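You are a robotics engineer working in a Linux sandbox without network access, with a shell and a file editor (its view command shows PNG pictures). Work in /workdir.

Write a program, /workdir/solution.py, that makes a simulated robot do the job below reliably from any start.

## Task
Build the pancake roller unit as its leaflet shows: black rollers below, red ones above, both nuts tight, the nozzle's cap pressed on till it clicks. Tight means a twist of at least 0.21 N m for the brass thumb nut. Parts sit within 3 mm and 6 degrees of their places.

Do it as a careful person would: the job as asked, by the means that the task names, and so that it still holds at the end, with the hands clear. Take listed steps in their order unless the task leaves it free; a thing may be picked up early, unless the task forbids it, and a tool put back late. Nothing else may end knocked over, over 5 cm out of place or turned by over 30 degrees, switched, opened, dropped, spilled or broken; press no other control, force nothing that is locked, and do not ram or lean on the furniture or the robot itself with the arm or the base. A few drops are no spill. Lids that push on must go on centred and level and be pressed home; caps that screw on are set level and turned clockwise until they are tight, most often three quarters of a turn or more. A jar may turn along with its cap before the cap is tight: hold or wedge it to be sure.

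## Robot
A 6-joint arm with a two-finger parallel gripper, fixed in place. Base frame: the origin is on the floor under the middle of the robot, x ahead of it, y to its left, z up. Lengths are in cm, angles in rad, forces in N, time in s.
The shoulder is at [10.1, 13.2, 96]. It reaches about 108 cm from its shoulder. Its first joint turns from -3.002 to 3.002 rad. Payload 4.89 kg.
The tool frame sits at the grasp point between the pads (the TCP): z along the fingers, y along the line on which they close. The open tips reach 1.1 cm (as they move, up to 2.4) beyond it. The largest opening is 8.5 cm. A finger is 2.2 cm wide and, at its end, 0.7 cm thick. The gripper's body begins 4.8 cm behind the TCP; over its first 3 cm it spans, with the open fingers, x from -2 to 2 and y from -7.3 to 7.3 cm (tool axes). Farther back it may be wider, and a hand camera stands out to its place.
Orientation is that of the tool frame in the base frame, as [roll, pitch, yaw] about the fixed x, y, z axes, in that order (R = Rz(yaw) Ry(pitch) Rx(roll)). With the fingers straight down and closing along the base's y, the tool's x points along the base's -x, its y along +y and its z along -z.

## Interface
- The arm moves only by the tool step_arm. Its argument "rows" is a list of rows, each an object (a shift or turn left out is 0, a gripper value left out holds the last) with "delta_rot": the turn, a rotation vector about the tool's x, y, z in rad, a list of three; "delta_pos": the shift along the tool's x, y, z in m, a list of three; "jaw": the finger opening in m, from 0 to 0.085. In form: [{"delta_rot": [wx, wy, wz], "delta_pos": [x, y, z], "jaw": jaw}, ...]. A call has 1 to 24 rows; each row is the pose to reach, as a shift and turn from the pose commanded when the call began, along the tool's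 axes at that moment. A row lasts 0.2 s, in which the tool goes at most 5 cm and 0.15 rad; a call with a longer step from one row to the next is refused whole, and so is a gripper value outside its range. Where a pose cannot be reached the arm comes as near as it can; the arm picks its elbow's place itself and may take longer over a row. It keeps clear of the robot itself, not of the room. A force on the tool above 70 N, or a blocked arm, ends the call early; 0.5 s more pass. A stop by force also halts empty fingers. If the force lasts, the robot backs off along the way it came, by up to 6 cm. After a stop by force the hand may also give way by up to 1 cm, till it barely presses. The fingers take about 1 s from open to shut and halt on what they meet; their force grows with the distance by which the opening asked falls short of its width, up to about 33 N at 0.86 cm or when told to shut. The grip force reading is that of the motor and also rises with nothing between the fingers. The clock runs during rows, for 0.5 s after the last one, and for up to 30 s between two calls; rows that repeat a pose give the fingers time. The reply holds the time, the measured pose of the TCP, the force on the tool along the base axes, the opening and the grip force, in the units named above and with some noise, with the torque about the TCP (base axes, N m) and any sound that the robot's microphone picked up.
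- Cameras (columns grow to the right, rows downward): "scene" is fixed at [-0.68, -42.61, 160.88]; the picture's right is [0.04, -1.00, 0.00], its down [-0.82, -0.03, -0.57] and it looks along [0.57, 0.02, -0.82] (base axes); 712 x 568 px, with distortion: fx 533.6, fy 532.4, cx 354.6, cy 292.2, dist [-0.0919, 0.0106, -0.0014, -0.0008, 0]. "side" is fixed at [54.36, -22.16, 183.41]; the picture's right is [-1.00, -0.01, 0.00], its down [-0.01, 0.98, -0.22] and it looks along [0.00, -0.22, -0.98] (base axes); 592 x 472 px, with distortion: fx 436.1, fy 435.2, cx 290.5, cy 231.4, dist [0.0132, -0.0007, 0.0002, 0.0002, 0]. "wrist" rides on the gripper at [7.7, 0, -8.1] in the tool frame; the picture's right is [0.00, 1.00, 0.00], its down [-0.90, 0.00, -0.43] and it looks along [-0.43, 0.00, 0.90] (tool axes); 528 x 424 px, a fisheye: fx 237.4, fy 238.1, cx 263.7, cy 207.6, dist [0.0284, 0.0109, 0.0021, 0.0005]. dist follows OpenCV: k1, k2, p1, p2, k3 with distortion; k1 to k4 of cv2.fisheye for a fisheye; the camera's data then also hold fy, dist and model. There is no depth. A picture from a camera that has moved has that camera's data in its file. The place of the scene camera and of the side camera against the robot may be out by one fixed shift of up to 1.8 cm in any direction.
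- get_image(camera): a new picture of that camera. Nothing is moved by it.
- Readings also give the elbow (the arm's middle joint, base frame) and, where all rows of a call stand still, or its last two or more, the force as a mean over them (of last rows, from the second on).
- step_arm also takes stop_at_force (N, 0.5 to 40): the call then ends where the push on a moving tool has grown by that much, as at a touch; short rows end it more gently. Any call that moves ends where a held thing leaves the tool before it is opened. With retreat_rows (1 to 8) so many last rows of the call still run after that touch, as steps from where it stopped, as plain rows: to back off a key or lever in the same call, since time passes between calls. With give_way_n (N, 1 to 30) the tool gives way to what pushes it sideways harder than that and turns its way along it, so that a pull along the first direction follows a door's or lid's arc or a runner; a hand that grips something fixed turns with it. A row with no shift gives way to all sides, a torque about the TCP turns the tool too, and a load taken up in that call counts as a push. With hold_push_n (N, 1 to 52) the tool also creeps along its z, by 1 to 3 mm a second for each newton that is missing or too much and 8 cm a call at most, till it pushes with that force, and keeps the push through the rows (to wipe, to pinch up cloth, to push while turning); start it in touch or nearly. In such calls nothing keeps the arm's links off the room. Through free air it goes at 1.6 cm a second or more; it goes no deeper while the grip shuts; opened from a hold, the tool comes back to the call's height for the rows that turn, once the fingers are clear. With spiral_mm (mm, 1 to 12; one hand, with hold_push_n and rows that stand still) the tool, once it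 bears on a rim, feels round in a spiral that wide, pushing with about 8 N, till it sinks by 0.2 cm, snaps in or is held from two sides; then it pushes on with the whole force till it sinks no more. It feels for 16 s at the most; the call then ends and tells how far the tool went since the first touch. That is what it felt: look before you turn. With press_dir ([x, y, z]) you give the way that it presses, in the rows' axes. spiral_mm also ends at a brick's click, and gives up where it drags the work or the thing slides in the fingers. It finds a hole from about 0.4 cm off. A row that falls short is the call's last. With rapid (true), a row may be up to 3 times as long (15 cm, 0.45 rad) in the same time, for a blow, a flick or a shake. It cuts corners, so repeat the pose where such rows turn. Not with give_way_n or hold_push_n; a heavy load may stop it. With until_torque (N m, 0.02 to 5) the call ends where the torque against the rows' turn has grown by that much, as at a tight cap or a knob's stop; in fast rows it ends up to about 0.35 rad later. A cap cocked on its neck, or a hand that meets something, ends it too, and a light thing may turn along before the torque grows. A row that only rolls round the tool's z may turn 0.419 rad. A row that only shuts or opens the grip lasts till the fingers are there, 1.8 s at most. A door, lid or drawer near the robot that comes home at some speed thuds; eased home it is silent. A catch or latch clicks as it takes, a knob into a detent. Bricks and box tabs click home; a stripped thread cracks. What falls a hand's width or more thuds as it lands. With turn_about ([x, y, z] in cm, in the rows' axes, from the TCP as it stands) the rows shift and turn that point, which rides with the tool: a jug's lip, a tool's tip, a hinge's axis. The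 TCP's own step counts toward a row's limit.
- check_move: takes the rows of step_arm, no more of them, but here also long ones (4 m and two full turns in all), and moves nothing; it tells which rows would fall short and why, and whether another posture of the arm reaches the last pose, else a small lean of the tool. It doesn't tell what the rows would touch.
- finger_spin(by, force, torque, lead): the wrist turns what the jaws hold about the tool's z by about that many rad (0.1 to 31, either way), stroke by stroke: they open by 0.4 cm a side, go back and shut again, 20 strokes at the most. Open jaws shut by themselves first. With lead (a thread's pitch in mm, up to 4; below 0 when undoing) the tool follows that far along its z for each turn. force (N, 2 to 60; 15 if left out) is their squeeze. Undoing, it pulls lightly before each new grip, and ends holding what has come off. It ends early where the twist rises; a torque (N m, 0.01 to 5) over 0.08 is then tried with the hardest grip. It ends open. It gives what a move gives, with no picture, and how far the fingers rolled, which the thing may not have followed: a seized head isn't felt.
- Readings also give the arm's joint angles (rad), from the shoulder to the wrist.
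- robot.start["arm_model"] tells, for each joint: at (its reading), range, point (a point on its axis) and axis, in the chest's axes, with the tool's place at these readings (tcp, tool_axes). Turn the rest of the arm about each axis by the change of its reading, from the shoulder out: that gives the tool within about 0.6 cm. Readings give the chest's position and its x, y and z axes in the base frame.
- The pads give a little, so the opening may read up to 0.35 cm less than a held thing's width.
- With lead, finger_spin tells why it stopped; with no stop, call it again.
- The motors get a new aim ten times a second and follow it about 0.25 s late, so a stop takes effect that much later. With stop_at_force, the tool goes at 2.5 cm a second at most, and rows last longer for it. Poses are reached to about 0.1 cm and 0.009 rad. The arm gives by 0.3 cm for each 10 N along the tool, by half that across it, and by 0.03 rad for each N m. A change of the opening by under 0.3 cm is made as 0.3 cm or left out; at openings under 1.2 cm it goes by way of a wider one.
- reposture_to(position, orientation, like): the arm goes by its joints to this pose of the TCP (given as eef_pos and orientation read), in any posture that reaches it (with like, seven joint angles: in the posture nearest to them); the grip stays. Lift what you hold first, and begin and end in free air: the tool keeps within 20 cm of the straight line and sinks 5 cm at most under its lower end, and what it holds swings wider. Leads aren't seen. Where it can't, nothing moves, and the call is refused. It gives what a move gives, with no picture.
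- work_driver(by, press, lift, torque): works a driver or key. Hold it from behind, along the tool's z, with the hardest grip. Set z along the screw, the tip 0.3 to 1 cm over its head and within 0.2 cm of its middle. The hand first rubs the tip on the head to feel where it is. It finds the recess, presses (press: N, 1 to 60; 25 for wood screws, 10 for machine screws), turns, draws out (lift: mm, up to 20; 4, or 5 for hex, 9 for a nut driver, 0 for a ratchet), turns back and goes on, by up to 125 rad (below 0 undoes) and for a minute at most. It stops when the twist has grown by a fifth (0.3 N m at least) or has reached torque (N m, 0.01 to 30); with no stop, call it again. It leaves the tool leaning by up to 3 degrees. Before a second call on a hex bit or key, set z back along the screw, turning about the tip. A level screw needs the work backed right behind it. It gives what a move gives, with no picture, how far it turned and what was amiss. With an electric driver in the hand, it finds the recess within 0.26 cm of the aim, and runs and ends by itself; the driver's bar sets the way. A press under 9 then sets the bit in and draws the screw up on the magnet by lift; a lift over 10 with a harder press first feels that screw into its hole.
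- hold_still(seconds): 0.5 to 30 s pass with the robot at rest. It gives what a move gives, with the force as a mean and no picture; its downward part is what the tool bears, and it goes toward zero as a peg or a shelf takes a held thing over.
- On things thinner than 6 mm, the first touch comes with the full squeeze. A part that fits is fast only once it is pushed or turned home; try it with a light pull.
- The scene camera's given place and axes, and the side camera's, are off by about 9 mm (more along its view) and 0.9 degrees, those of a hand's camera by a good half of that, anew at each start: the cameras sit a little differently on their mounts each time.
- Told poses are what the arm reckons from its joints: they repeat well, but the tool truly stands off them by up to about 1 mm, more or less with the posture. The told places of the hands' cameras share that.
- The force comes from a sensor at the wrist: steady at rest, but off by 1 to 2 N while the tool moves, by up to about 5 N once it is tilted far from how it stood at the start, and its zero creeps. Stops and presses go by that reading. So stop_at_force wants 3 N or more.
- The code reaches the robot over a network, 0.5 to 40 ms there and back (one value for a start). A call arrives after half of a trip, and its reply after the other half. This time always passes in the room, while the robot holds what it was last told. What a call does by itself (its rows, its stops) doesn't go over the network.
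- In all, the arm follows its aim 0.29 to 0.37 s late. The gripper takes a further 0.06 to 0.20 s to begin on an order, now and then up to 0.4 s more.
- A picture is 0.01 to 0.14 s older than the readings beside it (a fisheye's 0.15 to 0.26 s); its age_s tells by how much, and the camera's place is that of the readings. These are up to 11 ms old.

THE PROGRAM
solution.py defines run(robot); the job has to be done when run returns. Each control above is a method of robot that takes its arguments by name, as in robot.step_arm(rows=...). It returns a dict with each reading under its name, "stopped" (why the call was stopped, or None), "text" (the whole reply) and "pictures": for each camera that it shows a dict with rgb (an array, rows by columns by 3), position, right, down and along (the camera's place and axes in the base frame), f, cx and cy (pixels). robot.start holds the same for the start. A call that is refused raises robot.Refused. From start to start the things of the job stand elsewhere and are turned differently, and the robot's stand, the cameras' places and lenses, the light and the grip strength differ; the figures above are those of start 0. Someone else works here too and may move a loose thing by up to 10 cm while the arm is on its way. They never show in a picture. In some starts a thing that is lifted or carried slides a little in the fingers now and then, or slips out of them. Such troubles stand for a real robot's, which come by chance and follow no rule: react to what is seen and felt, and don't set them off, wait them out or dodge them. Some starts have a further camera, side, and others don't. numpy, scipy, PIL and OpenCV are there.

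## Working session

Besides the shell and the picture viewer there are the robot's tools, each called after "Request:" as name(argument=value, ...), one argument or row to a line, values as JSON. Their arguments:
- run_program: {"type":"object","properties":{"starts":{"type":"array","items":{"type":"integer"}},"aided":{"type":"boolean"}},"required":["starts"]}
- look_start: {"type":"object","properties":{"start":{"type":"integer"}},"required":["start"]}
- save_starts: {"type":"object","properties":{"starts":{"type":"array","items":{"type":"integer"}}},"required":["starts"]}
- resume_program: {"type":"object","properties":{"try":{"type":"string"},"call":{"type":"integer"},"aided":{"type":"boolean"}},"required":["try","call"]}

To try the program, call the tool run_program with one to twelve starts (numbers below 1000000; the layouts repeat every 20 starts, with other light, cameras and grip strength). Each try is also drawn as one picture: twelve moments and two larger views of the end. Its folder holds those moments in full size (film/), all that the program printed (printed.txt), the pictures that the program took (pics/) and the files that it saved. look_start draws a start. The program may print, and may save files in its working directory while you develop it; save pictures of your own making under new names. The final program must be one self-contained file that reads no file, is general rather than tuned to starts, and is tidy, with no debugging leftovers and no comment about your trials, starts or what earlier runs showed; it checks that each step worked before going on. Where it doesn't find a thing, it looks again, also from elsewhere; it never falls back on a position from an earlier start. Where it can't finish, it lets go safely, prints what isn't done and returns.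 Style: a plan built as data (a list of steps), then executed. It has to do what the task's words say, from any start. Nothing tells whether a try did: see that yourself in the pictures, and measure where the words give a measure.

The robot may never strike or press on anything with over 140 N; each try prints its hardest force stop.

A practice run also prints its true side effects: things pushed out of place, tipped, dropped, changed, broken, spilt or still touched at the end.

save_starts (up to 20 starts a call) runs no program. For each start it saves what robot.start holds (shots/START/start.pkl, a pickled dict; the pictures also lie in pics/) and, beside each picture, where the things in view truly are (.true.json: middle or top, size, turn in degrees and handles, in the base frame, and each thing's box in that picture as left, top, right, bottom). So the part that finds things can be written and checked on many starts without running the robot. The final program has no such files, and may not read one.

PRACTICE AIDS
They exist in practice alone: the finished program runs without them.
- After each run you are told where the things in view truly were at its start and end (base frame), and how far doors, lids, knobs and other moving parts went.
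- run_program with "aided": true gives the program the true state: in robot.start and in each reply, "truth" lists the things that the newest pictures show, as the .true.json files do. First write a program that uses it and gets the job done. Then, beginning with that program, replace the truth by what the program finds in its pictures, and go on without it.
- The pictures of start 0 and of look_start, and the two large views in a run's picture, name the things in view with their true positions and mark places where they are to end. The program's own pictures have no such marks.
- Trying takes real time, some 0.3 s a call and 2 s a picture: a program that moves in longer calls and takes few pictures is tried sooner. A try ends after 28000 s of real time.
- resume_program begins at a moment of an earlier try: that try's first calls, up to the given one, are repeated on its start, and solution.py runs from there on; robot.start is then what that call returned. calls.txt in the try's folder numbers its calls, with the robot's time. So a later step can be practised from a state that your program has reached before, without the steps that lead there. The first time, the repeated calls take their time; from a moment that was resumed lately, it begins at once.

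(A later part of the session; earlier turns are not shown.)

View /tmp/m0.png

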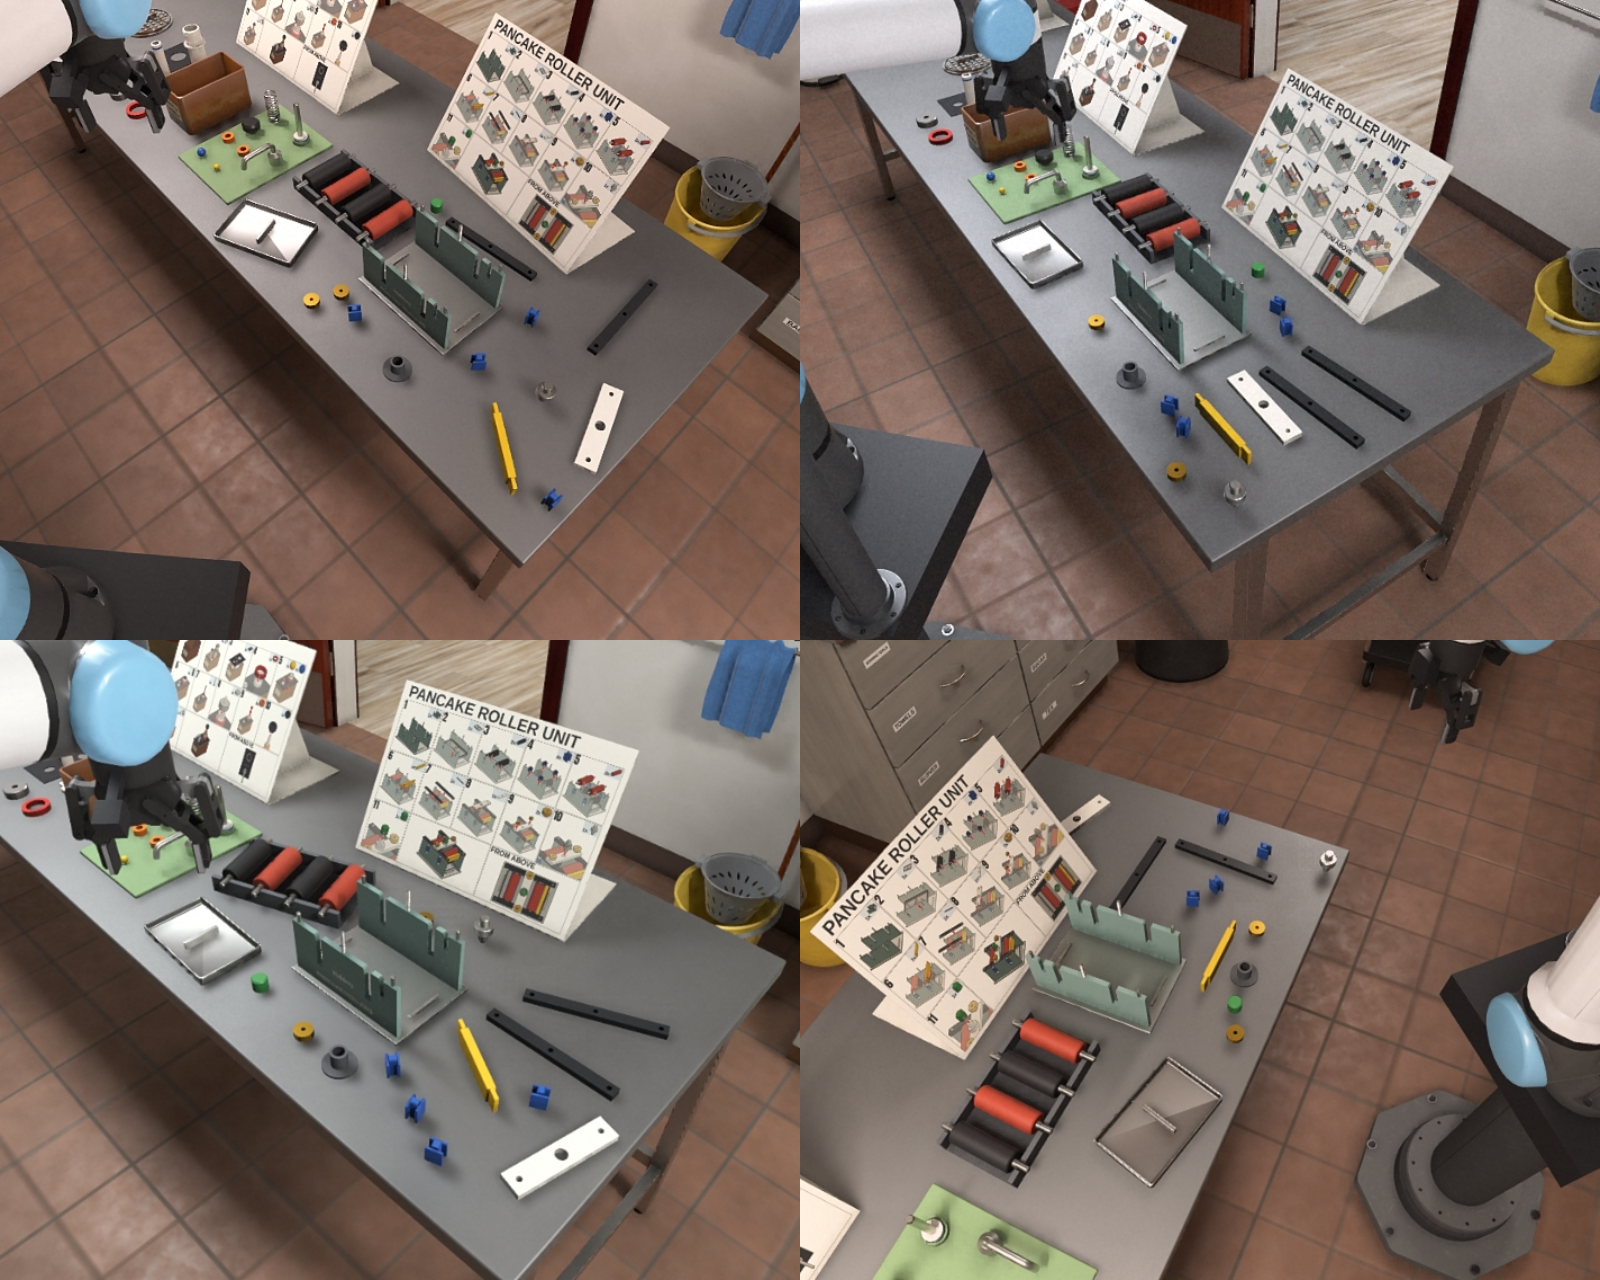

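View /tmp/m1.png

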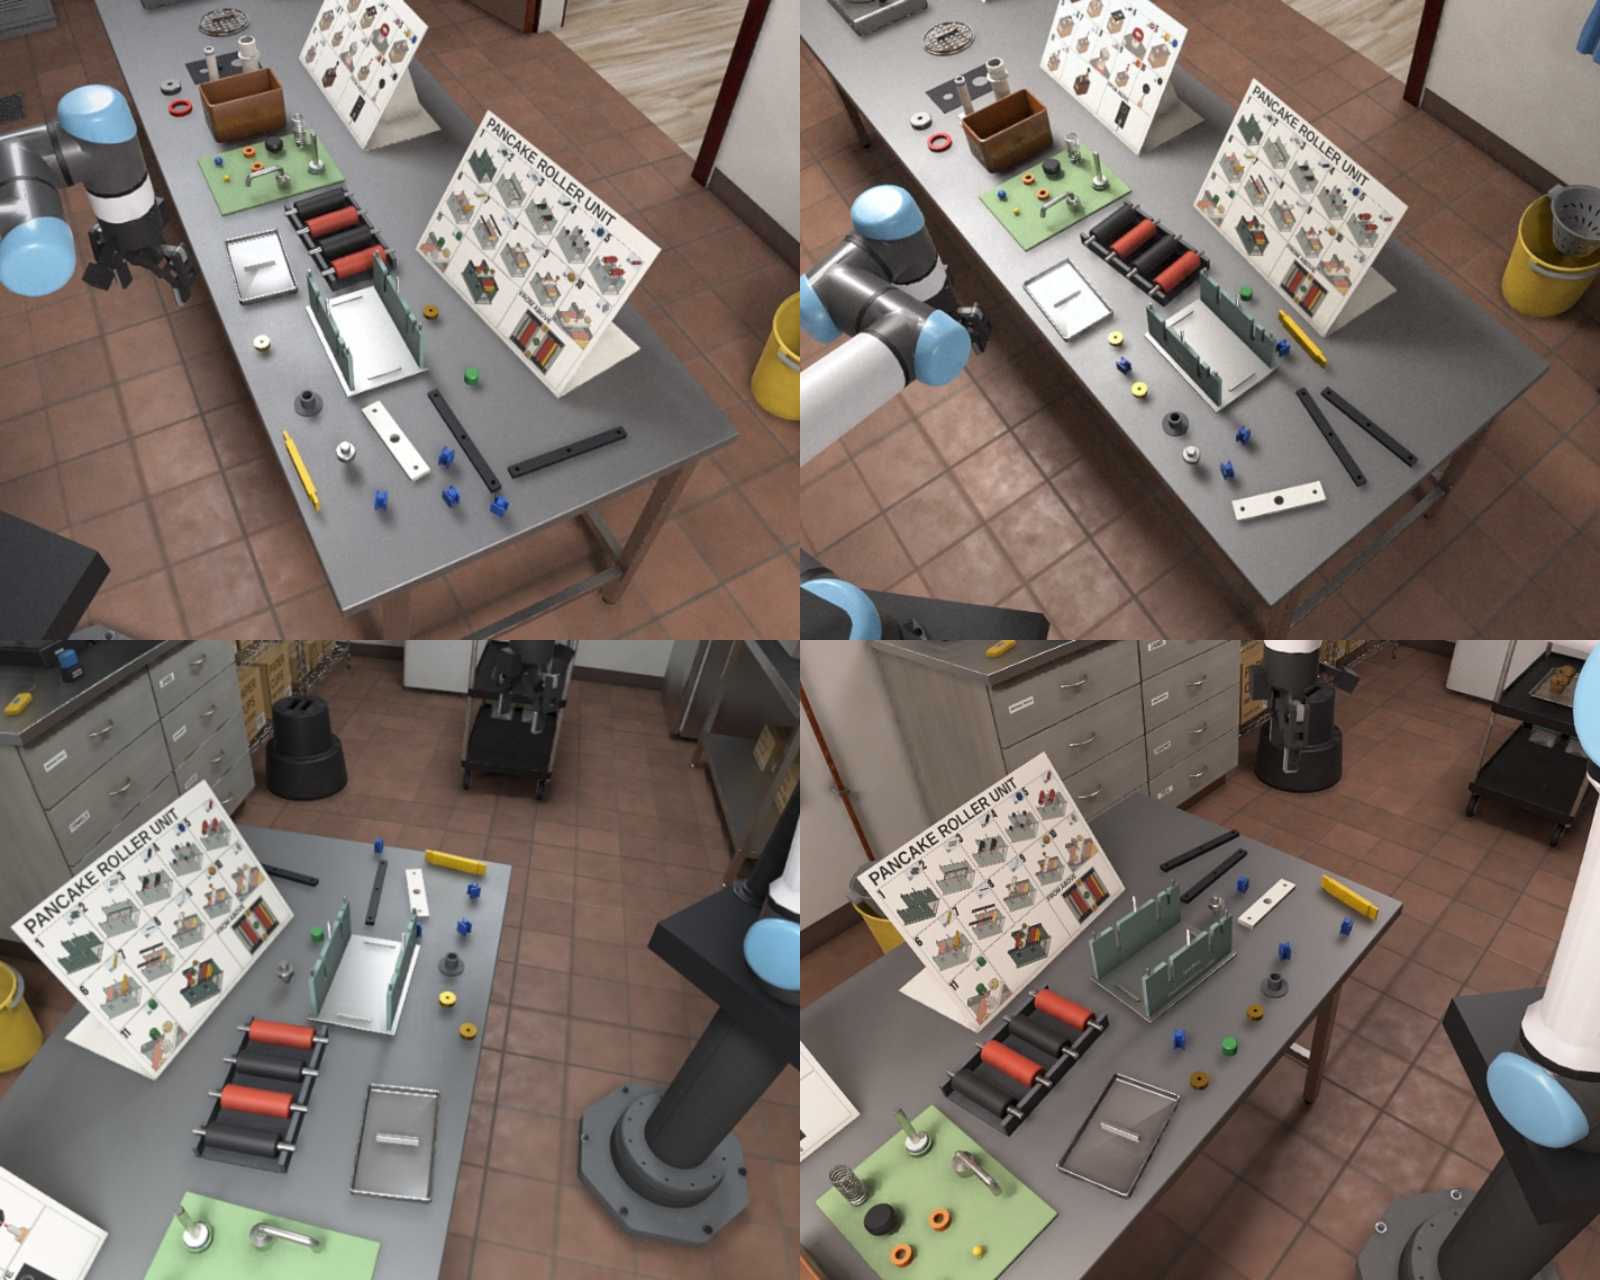

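View /tmp/m2.png

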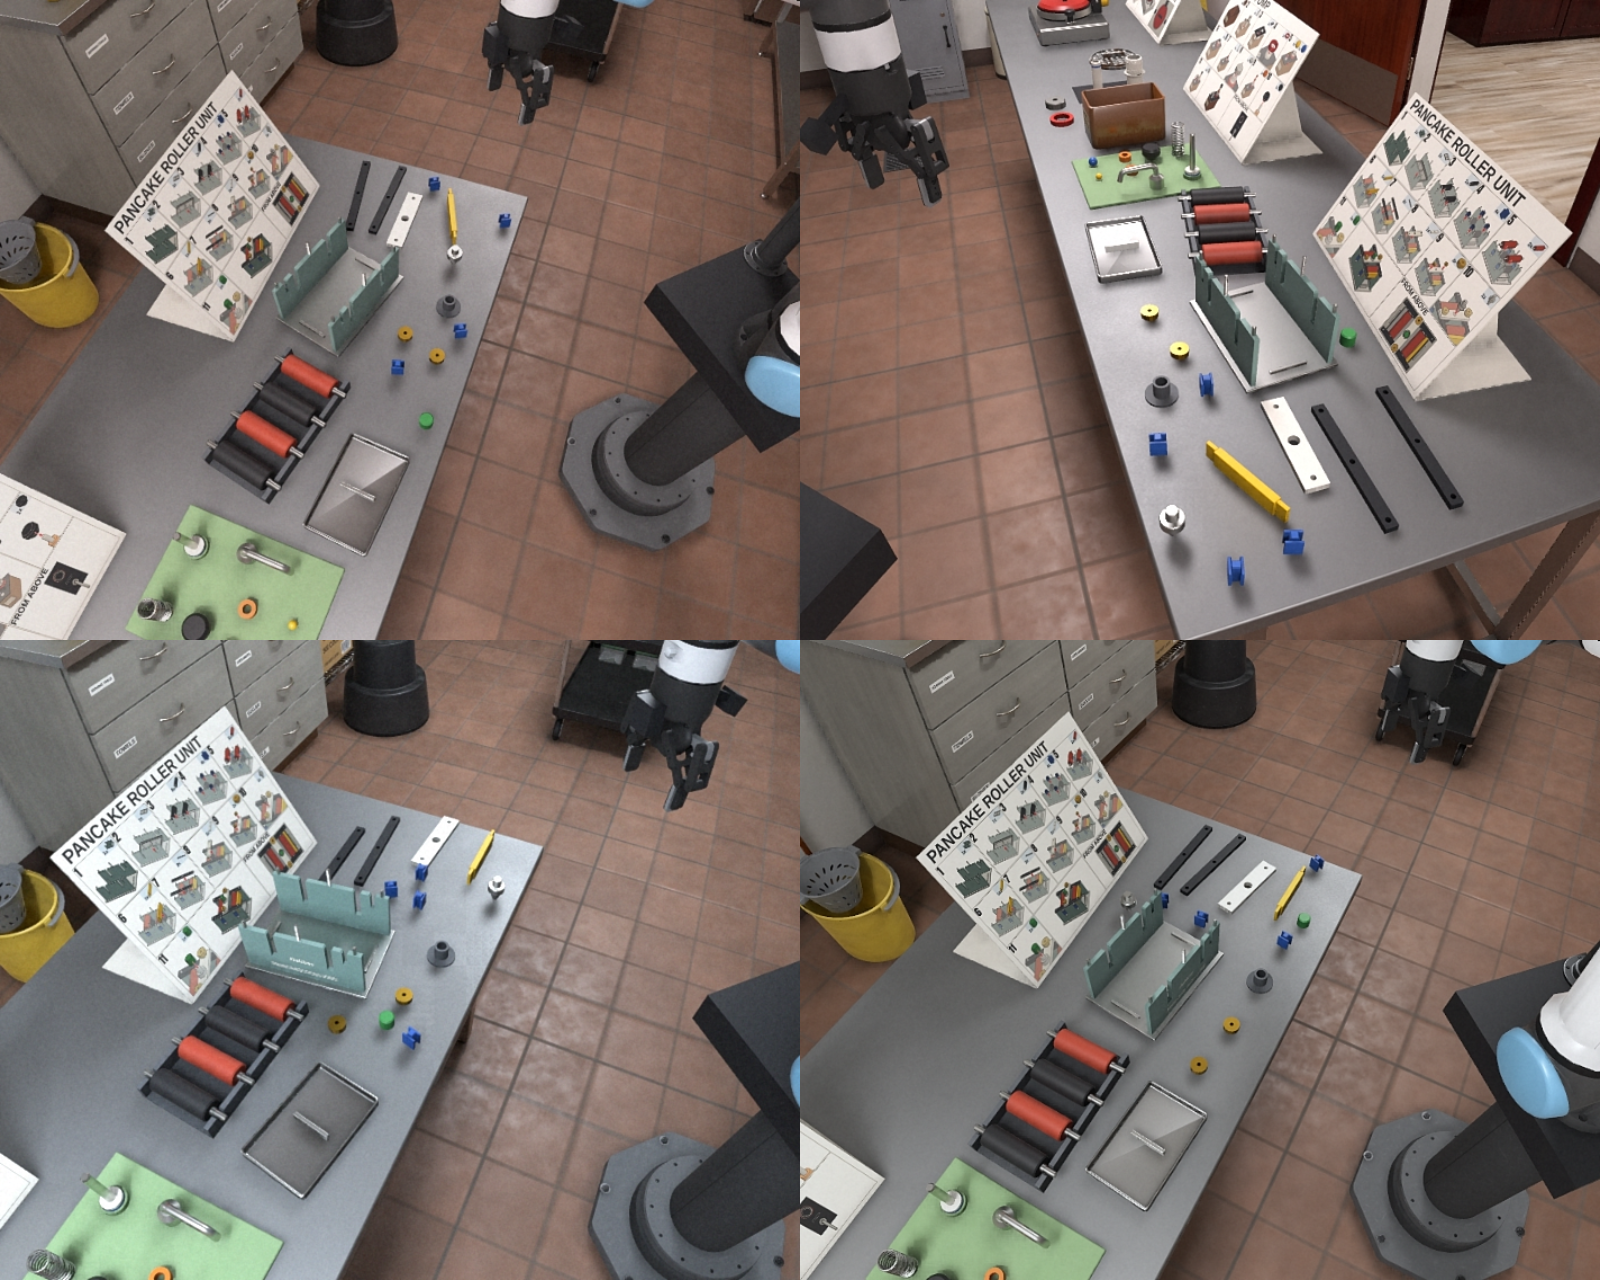

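```bash
mkdir -p /workdir/dev; cd /workdir/dev; cat > geo.py <<'E'
import numpy as np, cv2, json, pickle
from scipy.spatial.transform import Rotation as Rot
class Cam:
    def __init__(s,d,rgb=None):
        s.p=np.array(d['position'],float)
        R=np.array([d['right'],d['down'],d['along']],float).T
        u,_,vt=np.linalg.svd(R); s.R=u@vt
        s.f=d['f']; s.fy=d.get('fy',d['f']); s.cx=d['cx']; s.cy=d['cy']
        s.dist=np.array(d.get('dist',[0,0,0,0,0]),float); s.fish=d.get('model')=='fisheye'
        s.rgb=d.get('rgb',rgb)
    def proj(s,P):
        P=np.asarray(P,float); q=(P-s.p)@s.R
        x,y,z=q[...,0],q[...,1],q[...,2]
        if s.fish:
            r=np.hypot(x,y)+1e-12; t=np.arctan2(r,z); t2=t*t; k=s.dist
            td=t*(1+t2*(k[0]+t2*(k[1]+t2*(k[2]+t2*k[3]))))
            a,b=x/r*td,y/r*td
        else:
            x,y=x/z,y/z; r2=x*x+y*y; k1,k2,p1,p2,k3=s.dist
            g=1+r2*(k1+r2*(k2+r2*k3))
            a=x*g+2*p1*x*y+p2*(r2+2*x*x); b=y*g+p1*(r2+2*y*y)+2*p2*x*y
        return np.stack([s.f*a+s.cx,s.fy*b+s.cy],-1)
    def ray(s,uv):
        uv=np.asarray(uv,float); a=(uv[...,0]-s.cx)/s.f; b=(uv[...,1]-s.cy)/s.fy
        if s.fish:
            td=np.hypot(a,b)+1e-12; t=td.copy(); k=s.dist
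            for _ in range(12):
                t2=t*t; t=td/(1+t2*(k[0]+t2*(k[1]+t2*(k[2]+t2*k[3]))))
            d=np.stack([a/td*np.sin(t),b/td*np.sin(t),np.cos(t)],-1)
        else:
            x,y=a.copy(),b.copy(); k1,k2,p1,p2,k3=s.dist
            for _ in range(12):
                r2=x*x+y*y; g=1+r2*(k1+r2*(k2+r2*k3))
                x,y=(a-2*p1*x*y-p2*(r2+2*x*x))/g,(b-p1*(r2+2*y*y)-2*p2*x*y)/g
            d=np.stack([x,y,np.ones_like(x)],-1); d/=np.linalg.norm(d,axis=-1,keepdims=True)
        return d@s.R.T
    def onz(s,uv,z):
        d=s.ray(uv); return s.p+d*((z-s.p[2])/d[...,2])[...,None]
def load(path):
    d=json.load(open(path[:-4]+'.json')); return Cam(d,cv2.imread(path)[...,::-1].copy())
def tri(cams,uvs):
    A=np.zeros((3,3));b=np.zeros(3)
    for c,uv in zip(cams,uvs):
        d=c.ray(np.array(uv,float)); M=np.eye(3)-np.outer(d,d); A+=M;b+=M@c.p
    return np.linalg.solve(A,b)
def plane_view(c,o,ex,ey,xr,yr,res):
    xs=np.arange(xr[0],xr[1],res); ys=np.arange(yr[0],yr[1],res)
    X,Y=np.meshgrid(xs,ys); P=np.array(o)+X[...,None]*np.array(ex)+Y[...,None]*np.array(ey)
    uv=c.proj(P).astype(np.float32)
    return cv2.remap(c.rgb,uv[...,0],uv[...,1],cv2.INTER_CUBIC)
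E
python3 -c "
from geo import *
a=load('../shots/0/pics/000_scene.png');b=load('../shots/0/pics/000_side.png')
for u,v in [((442,11),(2,153)),((595,108),(179,38)),((380,134),(70,238)),((503,241),(236,135))]: print(tri([a,b],[u,v]), a.onz(np.array(u),74))
print(a.onz(np.array([[465,500],[683,262],[60,85]]),74))
for s in range(20):
    st=pickle.load(open(f'../shots/{s}/start.pkl','rb')); print(s,st['chest position'],st['joint angles'],{k:(v['rgb'].shape,v['f'],v['model']) for k,v in st['pictures'].items()},st['pictures']['side']['position'])
"
```

```text
[110.25117387 -55.70404019 104.63026018] [172.02470627 -64.19331645  74.        ]
[ 77.42430885 -80.2738403  105.50163363] [ 122.68374396 -102.84494534   74.        ]
[112.50633915 -44.90146716  70.57172779] [108.08898801 -44.62964245  74.        ]
[ 68.39329012 -69.55545923  80.75434208] [ 73.98478199 -71.3854976   74.        ]
[[  19.99282064  -59.28538728   74.        ]
 [  70.01821604 -110.20789766   74.        ]
 [ 128.20454636   47.07863689   74.        ]]
0 [0.01, 0.0, 95.99] [-0.302, 0.133, 0.0, 1.511, 1.646, 1.571, -0.302] {'scene': ((568, 712, 3), 533.6, 'radial'), 'wrist': ((424, 528, 3), 237.4, 'fisheye'), 'side': ((472, 592, 3), 436.1, 'radial')} [ 54.36 -22.16 183.41]
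1 [0.0, -0.01, 96.0] [-0.637, 0.033, 0.0, 1.719, 1.752, 1.571, -0.637] {'scene': ((568, 712, 3), 707.6, 'radial'), 'wrist': ((424, 528, 3), 237.4, 'fisheye'), 'side': ((472, 592, 3), 591.8, 'radial')} [ 26.74 -34.27 177.34]
2 [0.0, 0.02, 96.0] [-0.642, 0.042, 0.0, 1.759, 1.801, 1.571, -0.642] {'scene': ((568, 712, 3), 652.5, 'radial'), 'wrist': ((424, 528, 3), 237.4, 'fisheye'), 'side': ((472, 592, 3), 513.3, 'radial')} [ 63.79  -8.93 181.1 ]
3 [0.01, 0.01, 95.99] [-1.784, 0.093, 0.0, 1.761, 1.854, 1.571, -1.784] {'scene': ((568, 712, 3), 573.9, 'radial'), 'wrist': ((424, 528, 3), 237.4, 'fisheye'), 'side': ((472, 592, 3), 593.2, 'radial')} [ 25.97 -34.44 181.4 ]
4 [0.0, 0.02, 96.02] [-0.773, -0.15, 0.0, 1.99, 1.843, 1.571, -0.773] {'scene': ((568, 712, 3), 707.6, 'radial'), 'wrist': ((424, 528, 3), 237.4, 'fisheye'), 'side': ((472, 592, 3), 614.8, 'radial')} [ 46.14 -28.66 181.74]
5 [-0.03, 0.02, 96.0] [-0.435, -0.187, 0.0, 2.049, 1.864, 1.573, -0.436] {'scene': ((568, 712, 3), 707.6, 'radial'), 'wrist': ((424, 528, 3), 237.4, 'fisheye'), 'side': ((472, 592, 3), 635.9, 'radial')} [ 58.28 -11.14 181.96]
6 [0.01, -0.0, 95.99] [-1.44, 0.22, 0.0, 1.491, 1.71, 1.571, -1.442] {'scene': ((568, 712, 3), 522.8, 'radial'), 'wrist': ((424, 528, 3), 237.4, 'fisheye'), 'side': ((472, 592, 3), 448.0, 'radial')} [ 36.84 -30.65 180.55]
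7 [0.0, 0.01, 96.0] [-1.171, 0.166, 0.0, 1.487, 1.655, 1.571, -1.171] {'scene': ((568, 712, 3), 578.2, 'radial'), 'wrist': ((424, 528, 3), 237.4, 'fisheye'), 'side': ((472, 592, 3), 642.6, 'radial')} [ 38.     7.07 216.79]
8 [0.01, -0.0, 96.01] [-1.175, 0.168, 0.0, 1.497, 1.665, 1.571, -1.176] {'scene': ((568, 712, 3), 489.7, 'radial'), 'wrist': ((424, 528, 3), 237.4, 'fisheye'), 'side': ((472, 592, 3), 642.6, 'radial')} [ 48.63  -5.04 211.28]
9 [-0.01, -0.0, 96.0] [-0.599, -0.326, 0.0, 2.073, 1.747, 1.573, -0.597] {'scene': ((568, 712, 3), 612.0, 'radial'), 'wrist': ((424, 528, 3), 237.4, 'fisheye'), 'side': ((472, 592, 3), 475.6, 'radial')} [ 62.52 -13.33 182.47]
10 [0.02, 0.0, 96.0] [-1.459, -0.166, 0.0, 1.904, 1.738, 1.571, -1.459] {'scene': ((568, 712, 3), 536.5, 'radial'), 'wrist': ((424, 528, 3), 237.4, 'fisheye'), 'side': ((472, 592, 3), 619.3, 'radial')} [ 42.32 -36.2  178.1 ]
11 [0.0, 0.02, 95.98] [-1.609, 0.119, 0.0, 1.635, 1.756, 1.571, -1.609] {'scene': ((568, 712, 3), 519.6, 'radial'), 'wrist': ((424, 528, 3), 237.4, 'fisheye'), 'side': ((472, 592, 3), 505.7, 'radial')} [ 49.14 -52.9  180.6 ]
12 [-0.01, 0.01, 96.01] [-1.571, -0.108, 0.0, 1.843, 1.737, 1.571, -1.571] {'scene': ((568, 712, 3), 592.0, 'radial'), 'wrist': ((424, 528, 3), 237.4, 'fisheye'), 'side': ((472, 592, 3), 475.4, 'radial')} [ 72.25  -9.52 177.13]
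13 [-0.01, 0.0, 96.0] [-0.379, -0.003, 0.0, 1.777, 1.773, 1.571, -0.379] {'scene': ((568, 712, 3), 572.6, 'radial'), 'wrist': ((424, 528, 3), 237.4, 'fisheye'), 'side': ((472, 592, 3), 455.5, 'radial')} [ 66.42 -30.28 185.65]
14 [0.01, 0.01, 96.0] [-0.586, 0.187, 0.0, 1.557, 1.744, 1.571, -0.586] {'scene': ((568, 712, 3), 707.6, 'radial'), 'wrist': ((424, 528, 3), 237.4, 'fisheye'), 'side': ((472, 592, 3), 558.5, 'radial')} [ 26.93 -44.52 176.22]
15 [-0.01, -0.01, 96.0] [-1.152, 0.234, 0.0, 1.47, 1.702, 1.571, -1.152] {'scene': ((568, 712, 3), 523.9, 'radial'), 'wrist': ((424, 528, 3), 237.4, 'fisheye'), 'side': ((472, 592, 3), 614.6, 'radial')} [ 55.03   5.91 213.64]
16 [-0.01, -0.01, 96.01] [-1.676, 0.086, 0.0, 1.838, 1.925, 1.571, -1.676] {'scene': ((568, 712, 3), 532.0, 'radial'), 'wrist': ((424, 528, 3), 237.4, 'fisheye'), 'side': ((472, 592, 3), 642.6, 'radial')} [ 25.61  -3.76 210.82]
17 [0.01, -0.0, 95.99] [-1.782, -0.005, 0.0, 1.929, 1.922, 1.571, -1.782] {'scene': ((568, 712, 3), 570.7, 'radial'), 'wrist': ((424, 528, 3), 237.4, 'fisheye'), 'side': ((472, 592, 3), 642.6, 'radial')} [ 16.33 -20.52 209.26]
18 [0.02, -0.02, 95.99] [-0.977, 0.127, 0.0, 1.522, 1.649, 1.573, -0.977] {'scene': ((568, 712, 3), 586.0, 'radial'), 'wrist': ((424, 528, 3), 237.4, 'fisheye'), 'side': ((472, 592, 3), 642.6, 'radial')} [ 35.04  11.79 216.07]
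19 [0.01, -0.01, 96.0] [-0.712, 0.183, 0.0, 1.682, 1.866, 1.571, -0.712] {'scene': ((568, 712, 3), 589.5, 'radial'), 'wrist': ((424, 528, 3), 237.4, 'fisheye'), 'side': ((472, 592, 3), 508.2, 'radial')} [ 82.1  -49.03 188.97]
```

```bash
cd /workdir/dev; cat > mot.py <<'E'
def rot_of(rpy): return Rot.from_euler('xyz',rpy).as_matrix()
def down(yaw):
    c,s=np.cos(yaw),np.sin(yaw)
    return np.array([[c,s,0],[s,-c,0],[0,0,-1.]])
CAMP=np.array([7.7,0,-8.1])
class Arm:
    def __init__(s,robot):
        s.r=robot; s.take(robot.start)
    def take(s,o):
        s.o=o; s.p=np.array(o['eef_pos'],float); s.R=rot_of(o['orientation']); return o
    def move(s,p=None,R=None,jaw=None,step=4.5,hold=0,**kw):
        p=s.p if p is None else np.array(p,float); R=s.R if R is None else R
        while True:
            dp=s.R.T@(p-s.p); dr=Rot.from_matrix(s.R.T@R).as_rotvec()
            n=max(1,int(np.ceil(max(np.linalg.norm(dp)/step,np.linalg.norm(dr)/0.14))))
            m=min(n,24-hold)
            rows=[{'delta_pos':list(dp*(i+1)/n/100),'delta_rot':list(dr*(i+1)/n)} for i in range(m)]
            if jaw is not None:
                for r in rows: r['jaw']=jaw/100
            rows+=[rows[-1]]*hold
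            o=s.take(s.r.step_arm(rows=rows,**kw))
            if m==n or o['stopped']: return o
    def look(s,campos,R):
        o=s.move(np.array(campos)-R@CAMP,R,hold=1)
        return s.r.get_image(camera='wrist')
E
cat > e1.py <<'E'
def run(robot):
    a=Arm(robot)
    print(robot.start['text']); print(robot.start.get('truth'))
    TL=np.array([110.3,-55.7,104.6]);TR=np.array([77.4,-80.3,105.5]);BL=np.array([107,-44.6,74])
    ex=(TR-TL);ex[2]=0;ex/=np.linalg.norm(ex); ey=BL-TL; ey-=ex*(ey@ex); ey/=np.linalg.norm(ey)
    n=np.cross(ey,ex)
    if n[0]>0:n=-n
    yaw=np.arctan2(n[1],n[0])
    R=down(yaw)@Rot.from_rotvec([0,-0.7,0]).as_matrix()
    print(n,R)
    al=R@np.array([-0.2,0,0.98])
    a.move([70,-35,112],R)
    for v,us in ((9,(6,16,26,36)),(18,(36,26,16,6)),(27,(6,16,26,34))):
        for u in us:
            t=TL+ex*u+ey*v
            o=a.look(t-al*16.5,R)
            print(a.o['text'])
    print(o['text'],o.keys(),o.get('truth'))
    a.move(a.p+[0,0,15])
    a.move([64.7,-44.9,108],down(np.radians(135)))
    for yaw in (135,225,315):
        R=down(np.radians(yaw))
        a.move([64.7,-44.9,98],R,hold=1); o=robot.get_image(camera='wrist')
        print(a.o['text'],o.get('truth'))
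E
cat geo.py mot.py e1.py > ../solution.py
```

```text
(no output)
```

Request:
run_program(
  starts=[0],
  aided=true,
)

```text
start 0: the program ran to its end; ended at 32 s after 33 calls; force stops 0; side effects: none; picture: runs/002_start0/film.png
truly, at the start (base frame, cm): roller frame middle [64.7, -44.9, 80.6], turned -135.0 degrees; crumb pan middle [77.5, -13.5, 74.9], turned -112.0 degrees; black roller middle [93.3, -23.3, 76.5], turned -135.0 degrees; black roller middle [84.6, -32.1, 76.5], turned -135.0 degrees; red roller middle [80.2, -36.5, 76.5], turned -135.0 degrees; red roller middle [89.0, -27.7, 76.5], turned -135.0 degrees; blue spacer middle [58.9, -32.2, 75.6], turned -80.0 degrees; blue spacer middle [59.7, -62.3, 75.6], turned -27.0 degrees; blue spacer middle [28.0, -62.9, 75.6], turned 134.0 degrees; blue spacer middle [50.3, -53.0, 75.6], turned 96.0 degrees; yellow wiper middle [35.8, -56.4, 75.3], turned 100.0 degrees; keeper bar middle [76.1, -55.9, 74.5], turned -130.0 degrees; keeper bar middle [61.8, -78.9, 74.5], turned -41.0 degrees; white bridge middle [40.2, -71.6, 74.5], turned 66.0 degrees; batter nozzle middle [44.8, -63.2, 76.4], turned 53.0 degrees; brass thumb nut middle [61.5, -24.4, 74.8], turned 32.0 degrees
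truly, at the end (base frame, cm): roller frame middle [64.7, -44.9, 80.6], turned -135.0 degrees; crumb pan middle [77.5, -13.5, 74.9], turned -112.0 degrees; black roller middle [93.3, -23.3, 76.5], turned -135.0 degrees; black roller middle [84.6, -32.1, 76.5], turned -135.0 degrees; red roller middle [80.2, -36.5, 76.5], turned -135.0 degrees; red roller middle [89.0, -27.7, 76.5], turned -135.0 degrees; blue spacer middle [58.9, -32.2, 75.6], turned -80.0 degrees; blue spacer middle [59.7, -62.3, 75.6], turned -27.0 degrees; blue spacer middle [28.0, -62.9, 75.6], turned 134.0 degrees; blue spacer middle [50.3, -53.0, 75.6], turned 96.0 degrees; yellow wiper middle [35.8, -56.4, 75.3], turned 100.0 degrees; keeper bar middle [76.1, -55.9, 74.5], turned -130.0 degrees; keeper bar middle [61.8, -78.9, 74.5], turned -41.0 degrees; white bridge middle [40.2, -71.6, 74.5], turned 66.0 degrees; batter nozzle middle [44.8, -63.2, 76.4], turned 53.0 degrees; brass thumb nut middle [61.5, -24.4, 74.8], turned 32.0 degrees
3.061]
elbow: [22.9, -17.57, 130.81]
out of reach, approached as far as the arm can: row 12 (row 12: joint 6 at its end (1 is at the shoulder); short by 0.1 cm and 0.122 rad)
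joints allow a turn about the tool's z of: [6.109, 0.0]
chest position: [0.01, 0.0, 95.99]
chest axes: [[1.0, 0.0, 0.0], [0.0, 1.0, 0.0], [0.0, 0.0, 1.0]] [{'name': 'roller frame', 'centre': [64.7, -44.9, 80.6], 'size': [21.6, 15.0, 13.2], 'yaw': -135.0, 'tilt': 0, 'foot_top_z': [74.0, 87.2]}, {'name': 'crumb pan', 'centre': [77.5, -13.5, 74.9], 'size': [17.0, 11.0, 1.8], 'yaw': -112.0, 'tilt': 0, 'foot_top_z': [74.0, 75.8]}, {'name': 'black roller', 'centre': [93.3, -23.3, 76.5], 'size': [3.6, 3.6, 15.0], 'yaw': -135.0, 'tilt': 90, 'foot_top_z': [74.7, 78.3]}, {'name': 'black roller', 'centre': [84.6, -32.1, 76.5], 'size': [3.6, 3.6, 15.0], 'yaw': -135.0, 'tilt': 90, 'foot_top_z': [74.7, 78.3]}, {'name': 'red roller', 'centre': [80.2, -36.5, 76.5], 'size': [3.6, 3.6, 15.0], 'yaw': -135.0, 'tilt': 90, 'foot_top_z': [74.7, 78.3]}, {'name': 'red roller', 'centre': [89.0, -27.7, 76.5], 'size': [3.6, 3.6, 15.0], 'yaw': -135.0, 'tilt': 90, 'foot_top_z': [74.7, 78.3]}, {'name': 'blue spacer', 'centre': [58.9, -32.2, 75.6], 'size': [2.2, 1.7, 3.2], 'yaw': -80.0, 'tilt': 0, 'foot_top_z': [74.0, 77.2]}, {'name': 'blue spacer', 'centre': [59.7, -62.3, 75.6], 'size': [2.2, 1.7, 3.2], 'yaw': -27.0, 'tilt': 0, 'foot_top_z': [74.0, 77.2]}, {'name': 'blue spacer', 'centre': [28.0, -62.9, 75.6], 'size': [2.2, 1.7, 3.2], 'yaw': 134.0, 'tilt': 0, 'foot_top_z': [74.0, 77.2]}, {'name': 'blue spacer', 'centre': [50.3, -53.0, 75.6], 'size': [2.2, 1.7, 3.2], 'yaw': 96.0, 'tilt': 0, 'foot_top_z': [74.0, 77.2]}, {'name': 'yellow wiper', 'centre': [35.8, -56.4, 75.3], 'size': [1.2, 13.8, 2.7], 'yaw': 100.0, 'tilt': 0, 'foot_top_z': [74.0, 76.7]}, {'name': 'keeper bar', 'centre': [76.1, -55.9, 74.5], 'size': [20.4, 1.8, 1.0], 'yaw': -130.0, 'tilt': 0, 'foot_top_z': [74.0, 75.0]}, {'name': 'keeper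 bar', 'centre': [61.8, -78.9, 74.5], 'size': [20.4, 1.8, 1.0], 'yaw': -41.0, 'tilt': 0, 'foot_top_z': [74.0, 75.0]}, {'name': 'white bridge', 'centre': [40.2, -71.6, 74.5], 'size': [3.4, 15.2, 1.0], 'yaw': 66.0, 'tilt': 0, 'foot_top_z': [74.0, 75.0]}, {'name': 'batter nozzle', 'centre': [44.8, -63.2, 76.4], 'size': [3.0, 3.0, 4.8], 'yaw': 53.0, 'tilt': 0, 'foot_top_z': [74.0, 78.8]}, {'name': 'brass thumb nut', 'centre': [61.5, -24.4, 74.8], 'size': [2.8, 2.8, 1.6], 'yaw': 32.0, 'tilt': 0, 'foot_top_z': [74.0, 75.6]}]
```

```bash
cd /workdir/runs/002_start0; ls . pics film; cat calls.txt | head -40; cut -c1-200 printed.txt | sed -n 12,50p
```

```text
.:
calls.txt
film
film.png
pics
printed.txt
solution.py

film:
00_0s.png
01_6s.png
02_6s.png
03_12s.png
04_12s.png
05_17s.png
06_17s.png
07_22s.png
08_22s.png
09_29s.png
10_29s.png
11_32s.png

pics:
000_scene.json
000_scene.png
000_side.json
000_side.png
000_wrist.json
000_wrist.png
003_wrist.json
003_wrist.png
006_wrist.json
006_wrist.png
008_wrist.json
008_wrist.png
010_wrist.json
010_wrist.png
012_wrist.json
012_wrist.png
015_wrist.json
015_wrist.png
017_wrist.json
017_wrist.png
019_wrist.json
019_wrist.png
021_wrist.json
021_wrist.png
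024_wrist.json
024_wrist.png
026_wrist.json
026_wrist.png
028_wrist.json
028_wrist.png
033_wrist.json
033_wrist.png
036_wrist.json
036_wrist.png
038_wrist.json
038_wrist.png
1 2.5 s step_arm
2 4.6 s step_arm
3 4.7 s get_image
4 5.5 s step_arm
5 5.5 s get_image
6 6.6 s step_arm
7 6.6 s get_image
8 8.8 s step_arm
9 8.8 s get_image
10 10.2 s step_arm
11 10.2 s get_image
12 11.7 s step_arm
13 11.7 s get_image
14 13.8 s step_arm
15 13.8 s get_image
16 15.6 s step_arm
17 15.6 s get_image
18 16.6 s step_arm
19 16.7 s get_image
20 18.0 s step_arm
21 18.0 s get_image
22 19.6 s step_arm
23 19.6 s get_image
24 20.9 s step_arm
25 20.9 s get_image
26 22.4 s step_arm
27 24.2 s step_arm
28 25.7 s step_arm
29 25.7 s get_image
30 28.9 s step_arm
31 29.0 s get_image
32 32.0 s step_arm
33 32.0 s get_image
[{'name': 'roller frame', 'centre': [64.7, -44.9, 80.6], 'size': [21.6, 15.0, 13.2], 'yaw': -135.0, 'tilt': 0, 'foot_top_z': [74.0, 87.2]}, {'name': 'crumb pan', 'centre': [77.5, -13.5, 74.9], 'size':
[-0.56430954  0.75470667  0.33462305] [[-0.45801114  0.80087548  0.38577746]
 [ 0.61254336  0.59883091 -0.51593815]
 [-0.64421769  0.         -0.76484219]]
time: 4.6
eef_pos: [94.1, -50.03, 106.84]
orientation: [3.14, 0.701, 2.214]
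force: [1.0, -0.9, -1.2]
torque: [0.03, 0.05, -0.02]
grip_width: 8.53
grasp_force: 0.0
joint angles: [-0.599, 1.269, 0.0, 0.031, 1.976, 1.778, 0.255]
elbow: [39.92, -22.3, 108.59]
out of reach, approached as far as the arm can: row 7 (row 7: joint 3 at its end (1 is at the shoulder); short by 1.5 cm and 0.0 rad)
joints allow a turn about the tool's z of: [2.793, -3.316]
chest position: [0.02, 0.0, 95.99]
chest axes: [[1.0, 0.0, -0.0001], [0.0, 1.0, 0.0], [0.0001, 0.0, 1.0]]
time: 5.5
eef_pos: [93.98, -50.51, 106.77]
orientation: [3.138, 0.705, 2.213]
force: [1.4, -0.9, -1.2]
torque: [0.03, 0.09, -0.05]
grip_width: 8.53
grasp_force: 0.0
joint angles: [-0.606, 1.278, 0.0, 0.019, 1.976, 1.775, 0.25]
elbow: [39.9, -22.6, 108.29]
out of reach, approached as far as the arm can: row 1 (row 1: joint 3 at its end (1 is at the shoulder); short by 3.4 cm and 0.0 rad)
joints allow a turn about the tool's z of: [2.793, -3.316]
chest position: [0.01, 0.0, 95.99]
chest axes: [[1.0, 0.0, 0.0], [0.0, 1.0, 0.0], [0.0, 0.0, 1.0]]
time: 6.6
eef_pos: [91.8, -54.92, 106.29]
orientation: [3.136, 0.707, 2.213]
force: [1.2, -0.9, -1.3]
torque: [0.03, 0.07, -0.04]
grip_width: 8.53
grasp_force: 0.0
joint angles: [-0.661, 1.285, 0.0, 0.019, 1.993, 1.738, 0.206]
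elbow: [38.59, -24.5, 107.99]
```

View /workdir/runs/002_start0/film.png

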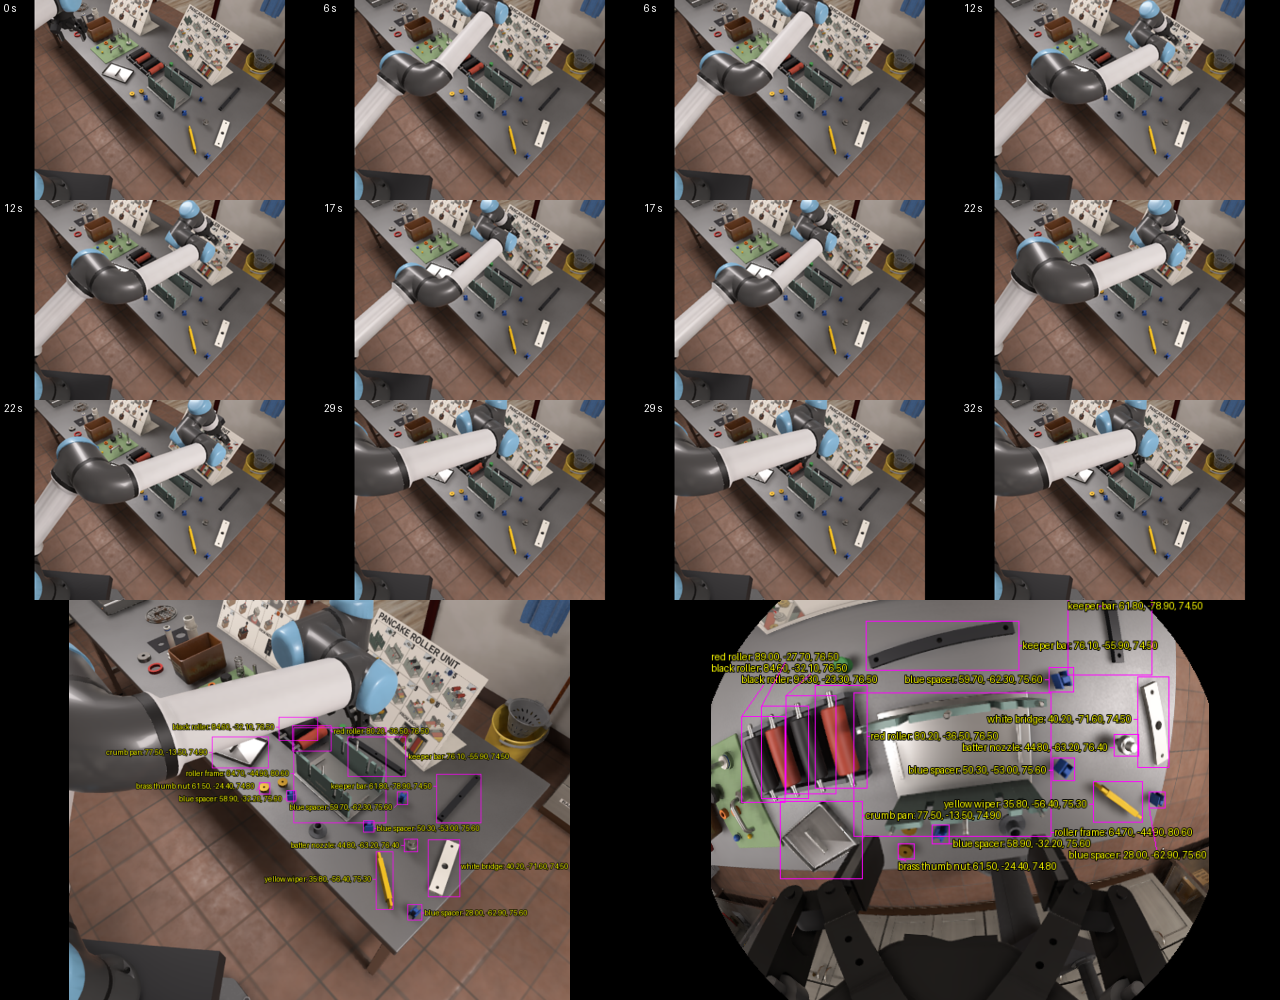

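```bash
cd /workdir/dev; cat > v1.py <<'E'
from geo import *
import glob
TL=np.array([110.3,-55.7,104.6]);TR=np.array([77.4,-80.3,105.5]);BL=np.array([107,-44.6,74])
ex=(TR-TL);ex[2]=0;ex/=np.linalg.norm(ex); ey=BL-TL; ey-=ex*(ey@ex); ey/=np.linalg.norm(ey)
fs=sorted(glob.glob('../runs/002_start0/pics/*wrist.png'))[1:13]
ims=[load(f).rgb for f in fs]
cv2.imwrite('/tmp/a.png',np.vstack([np.hstack(ims[i*4:i*4+4]) for i in range(3)])[...,::-1])
E
python3 v1.py
```

```text
(no output)
```

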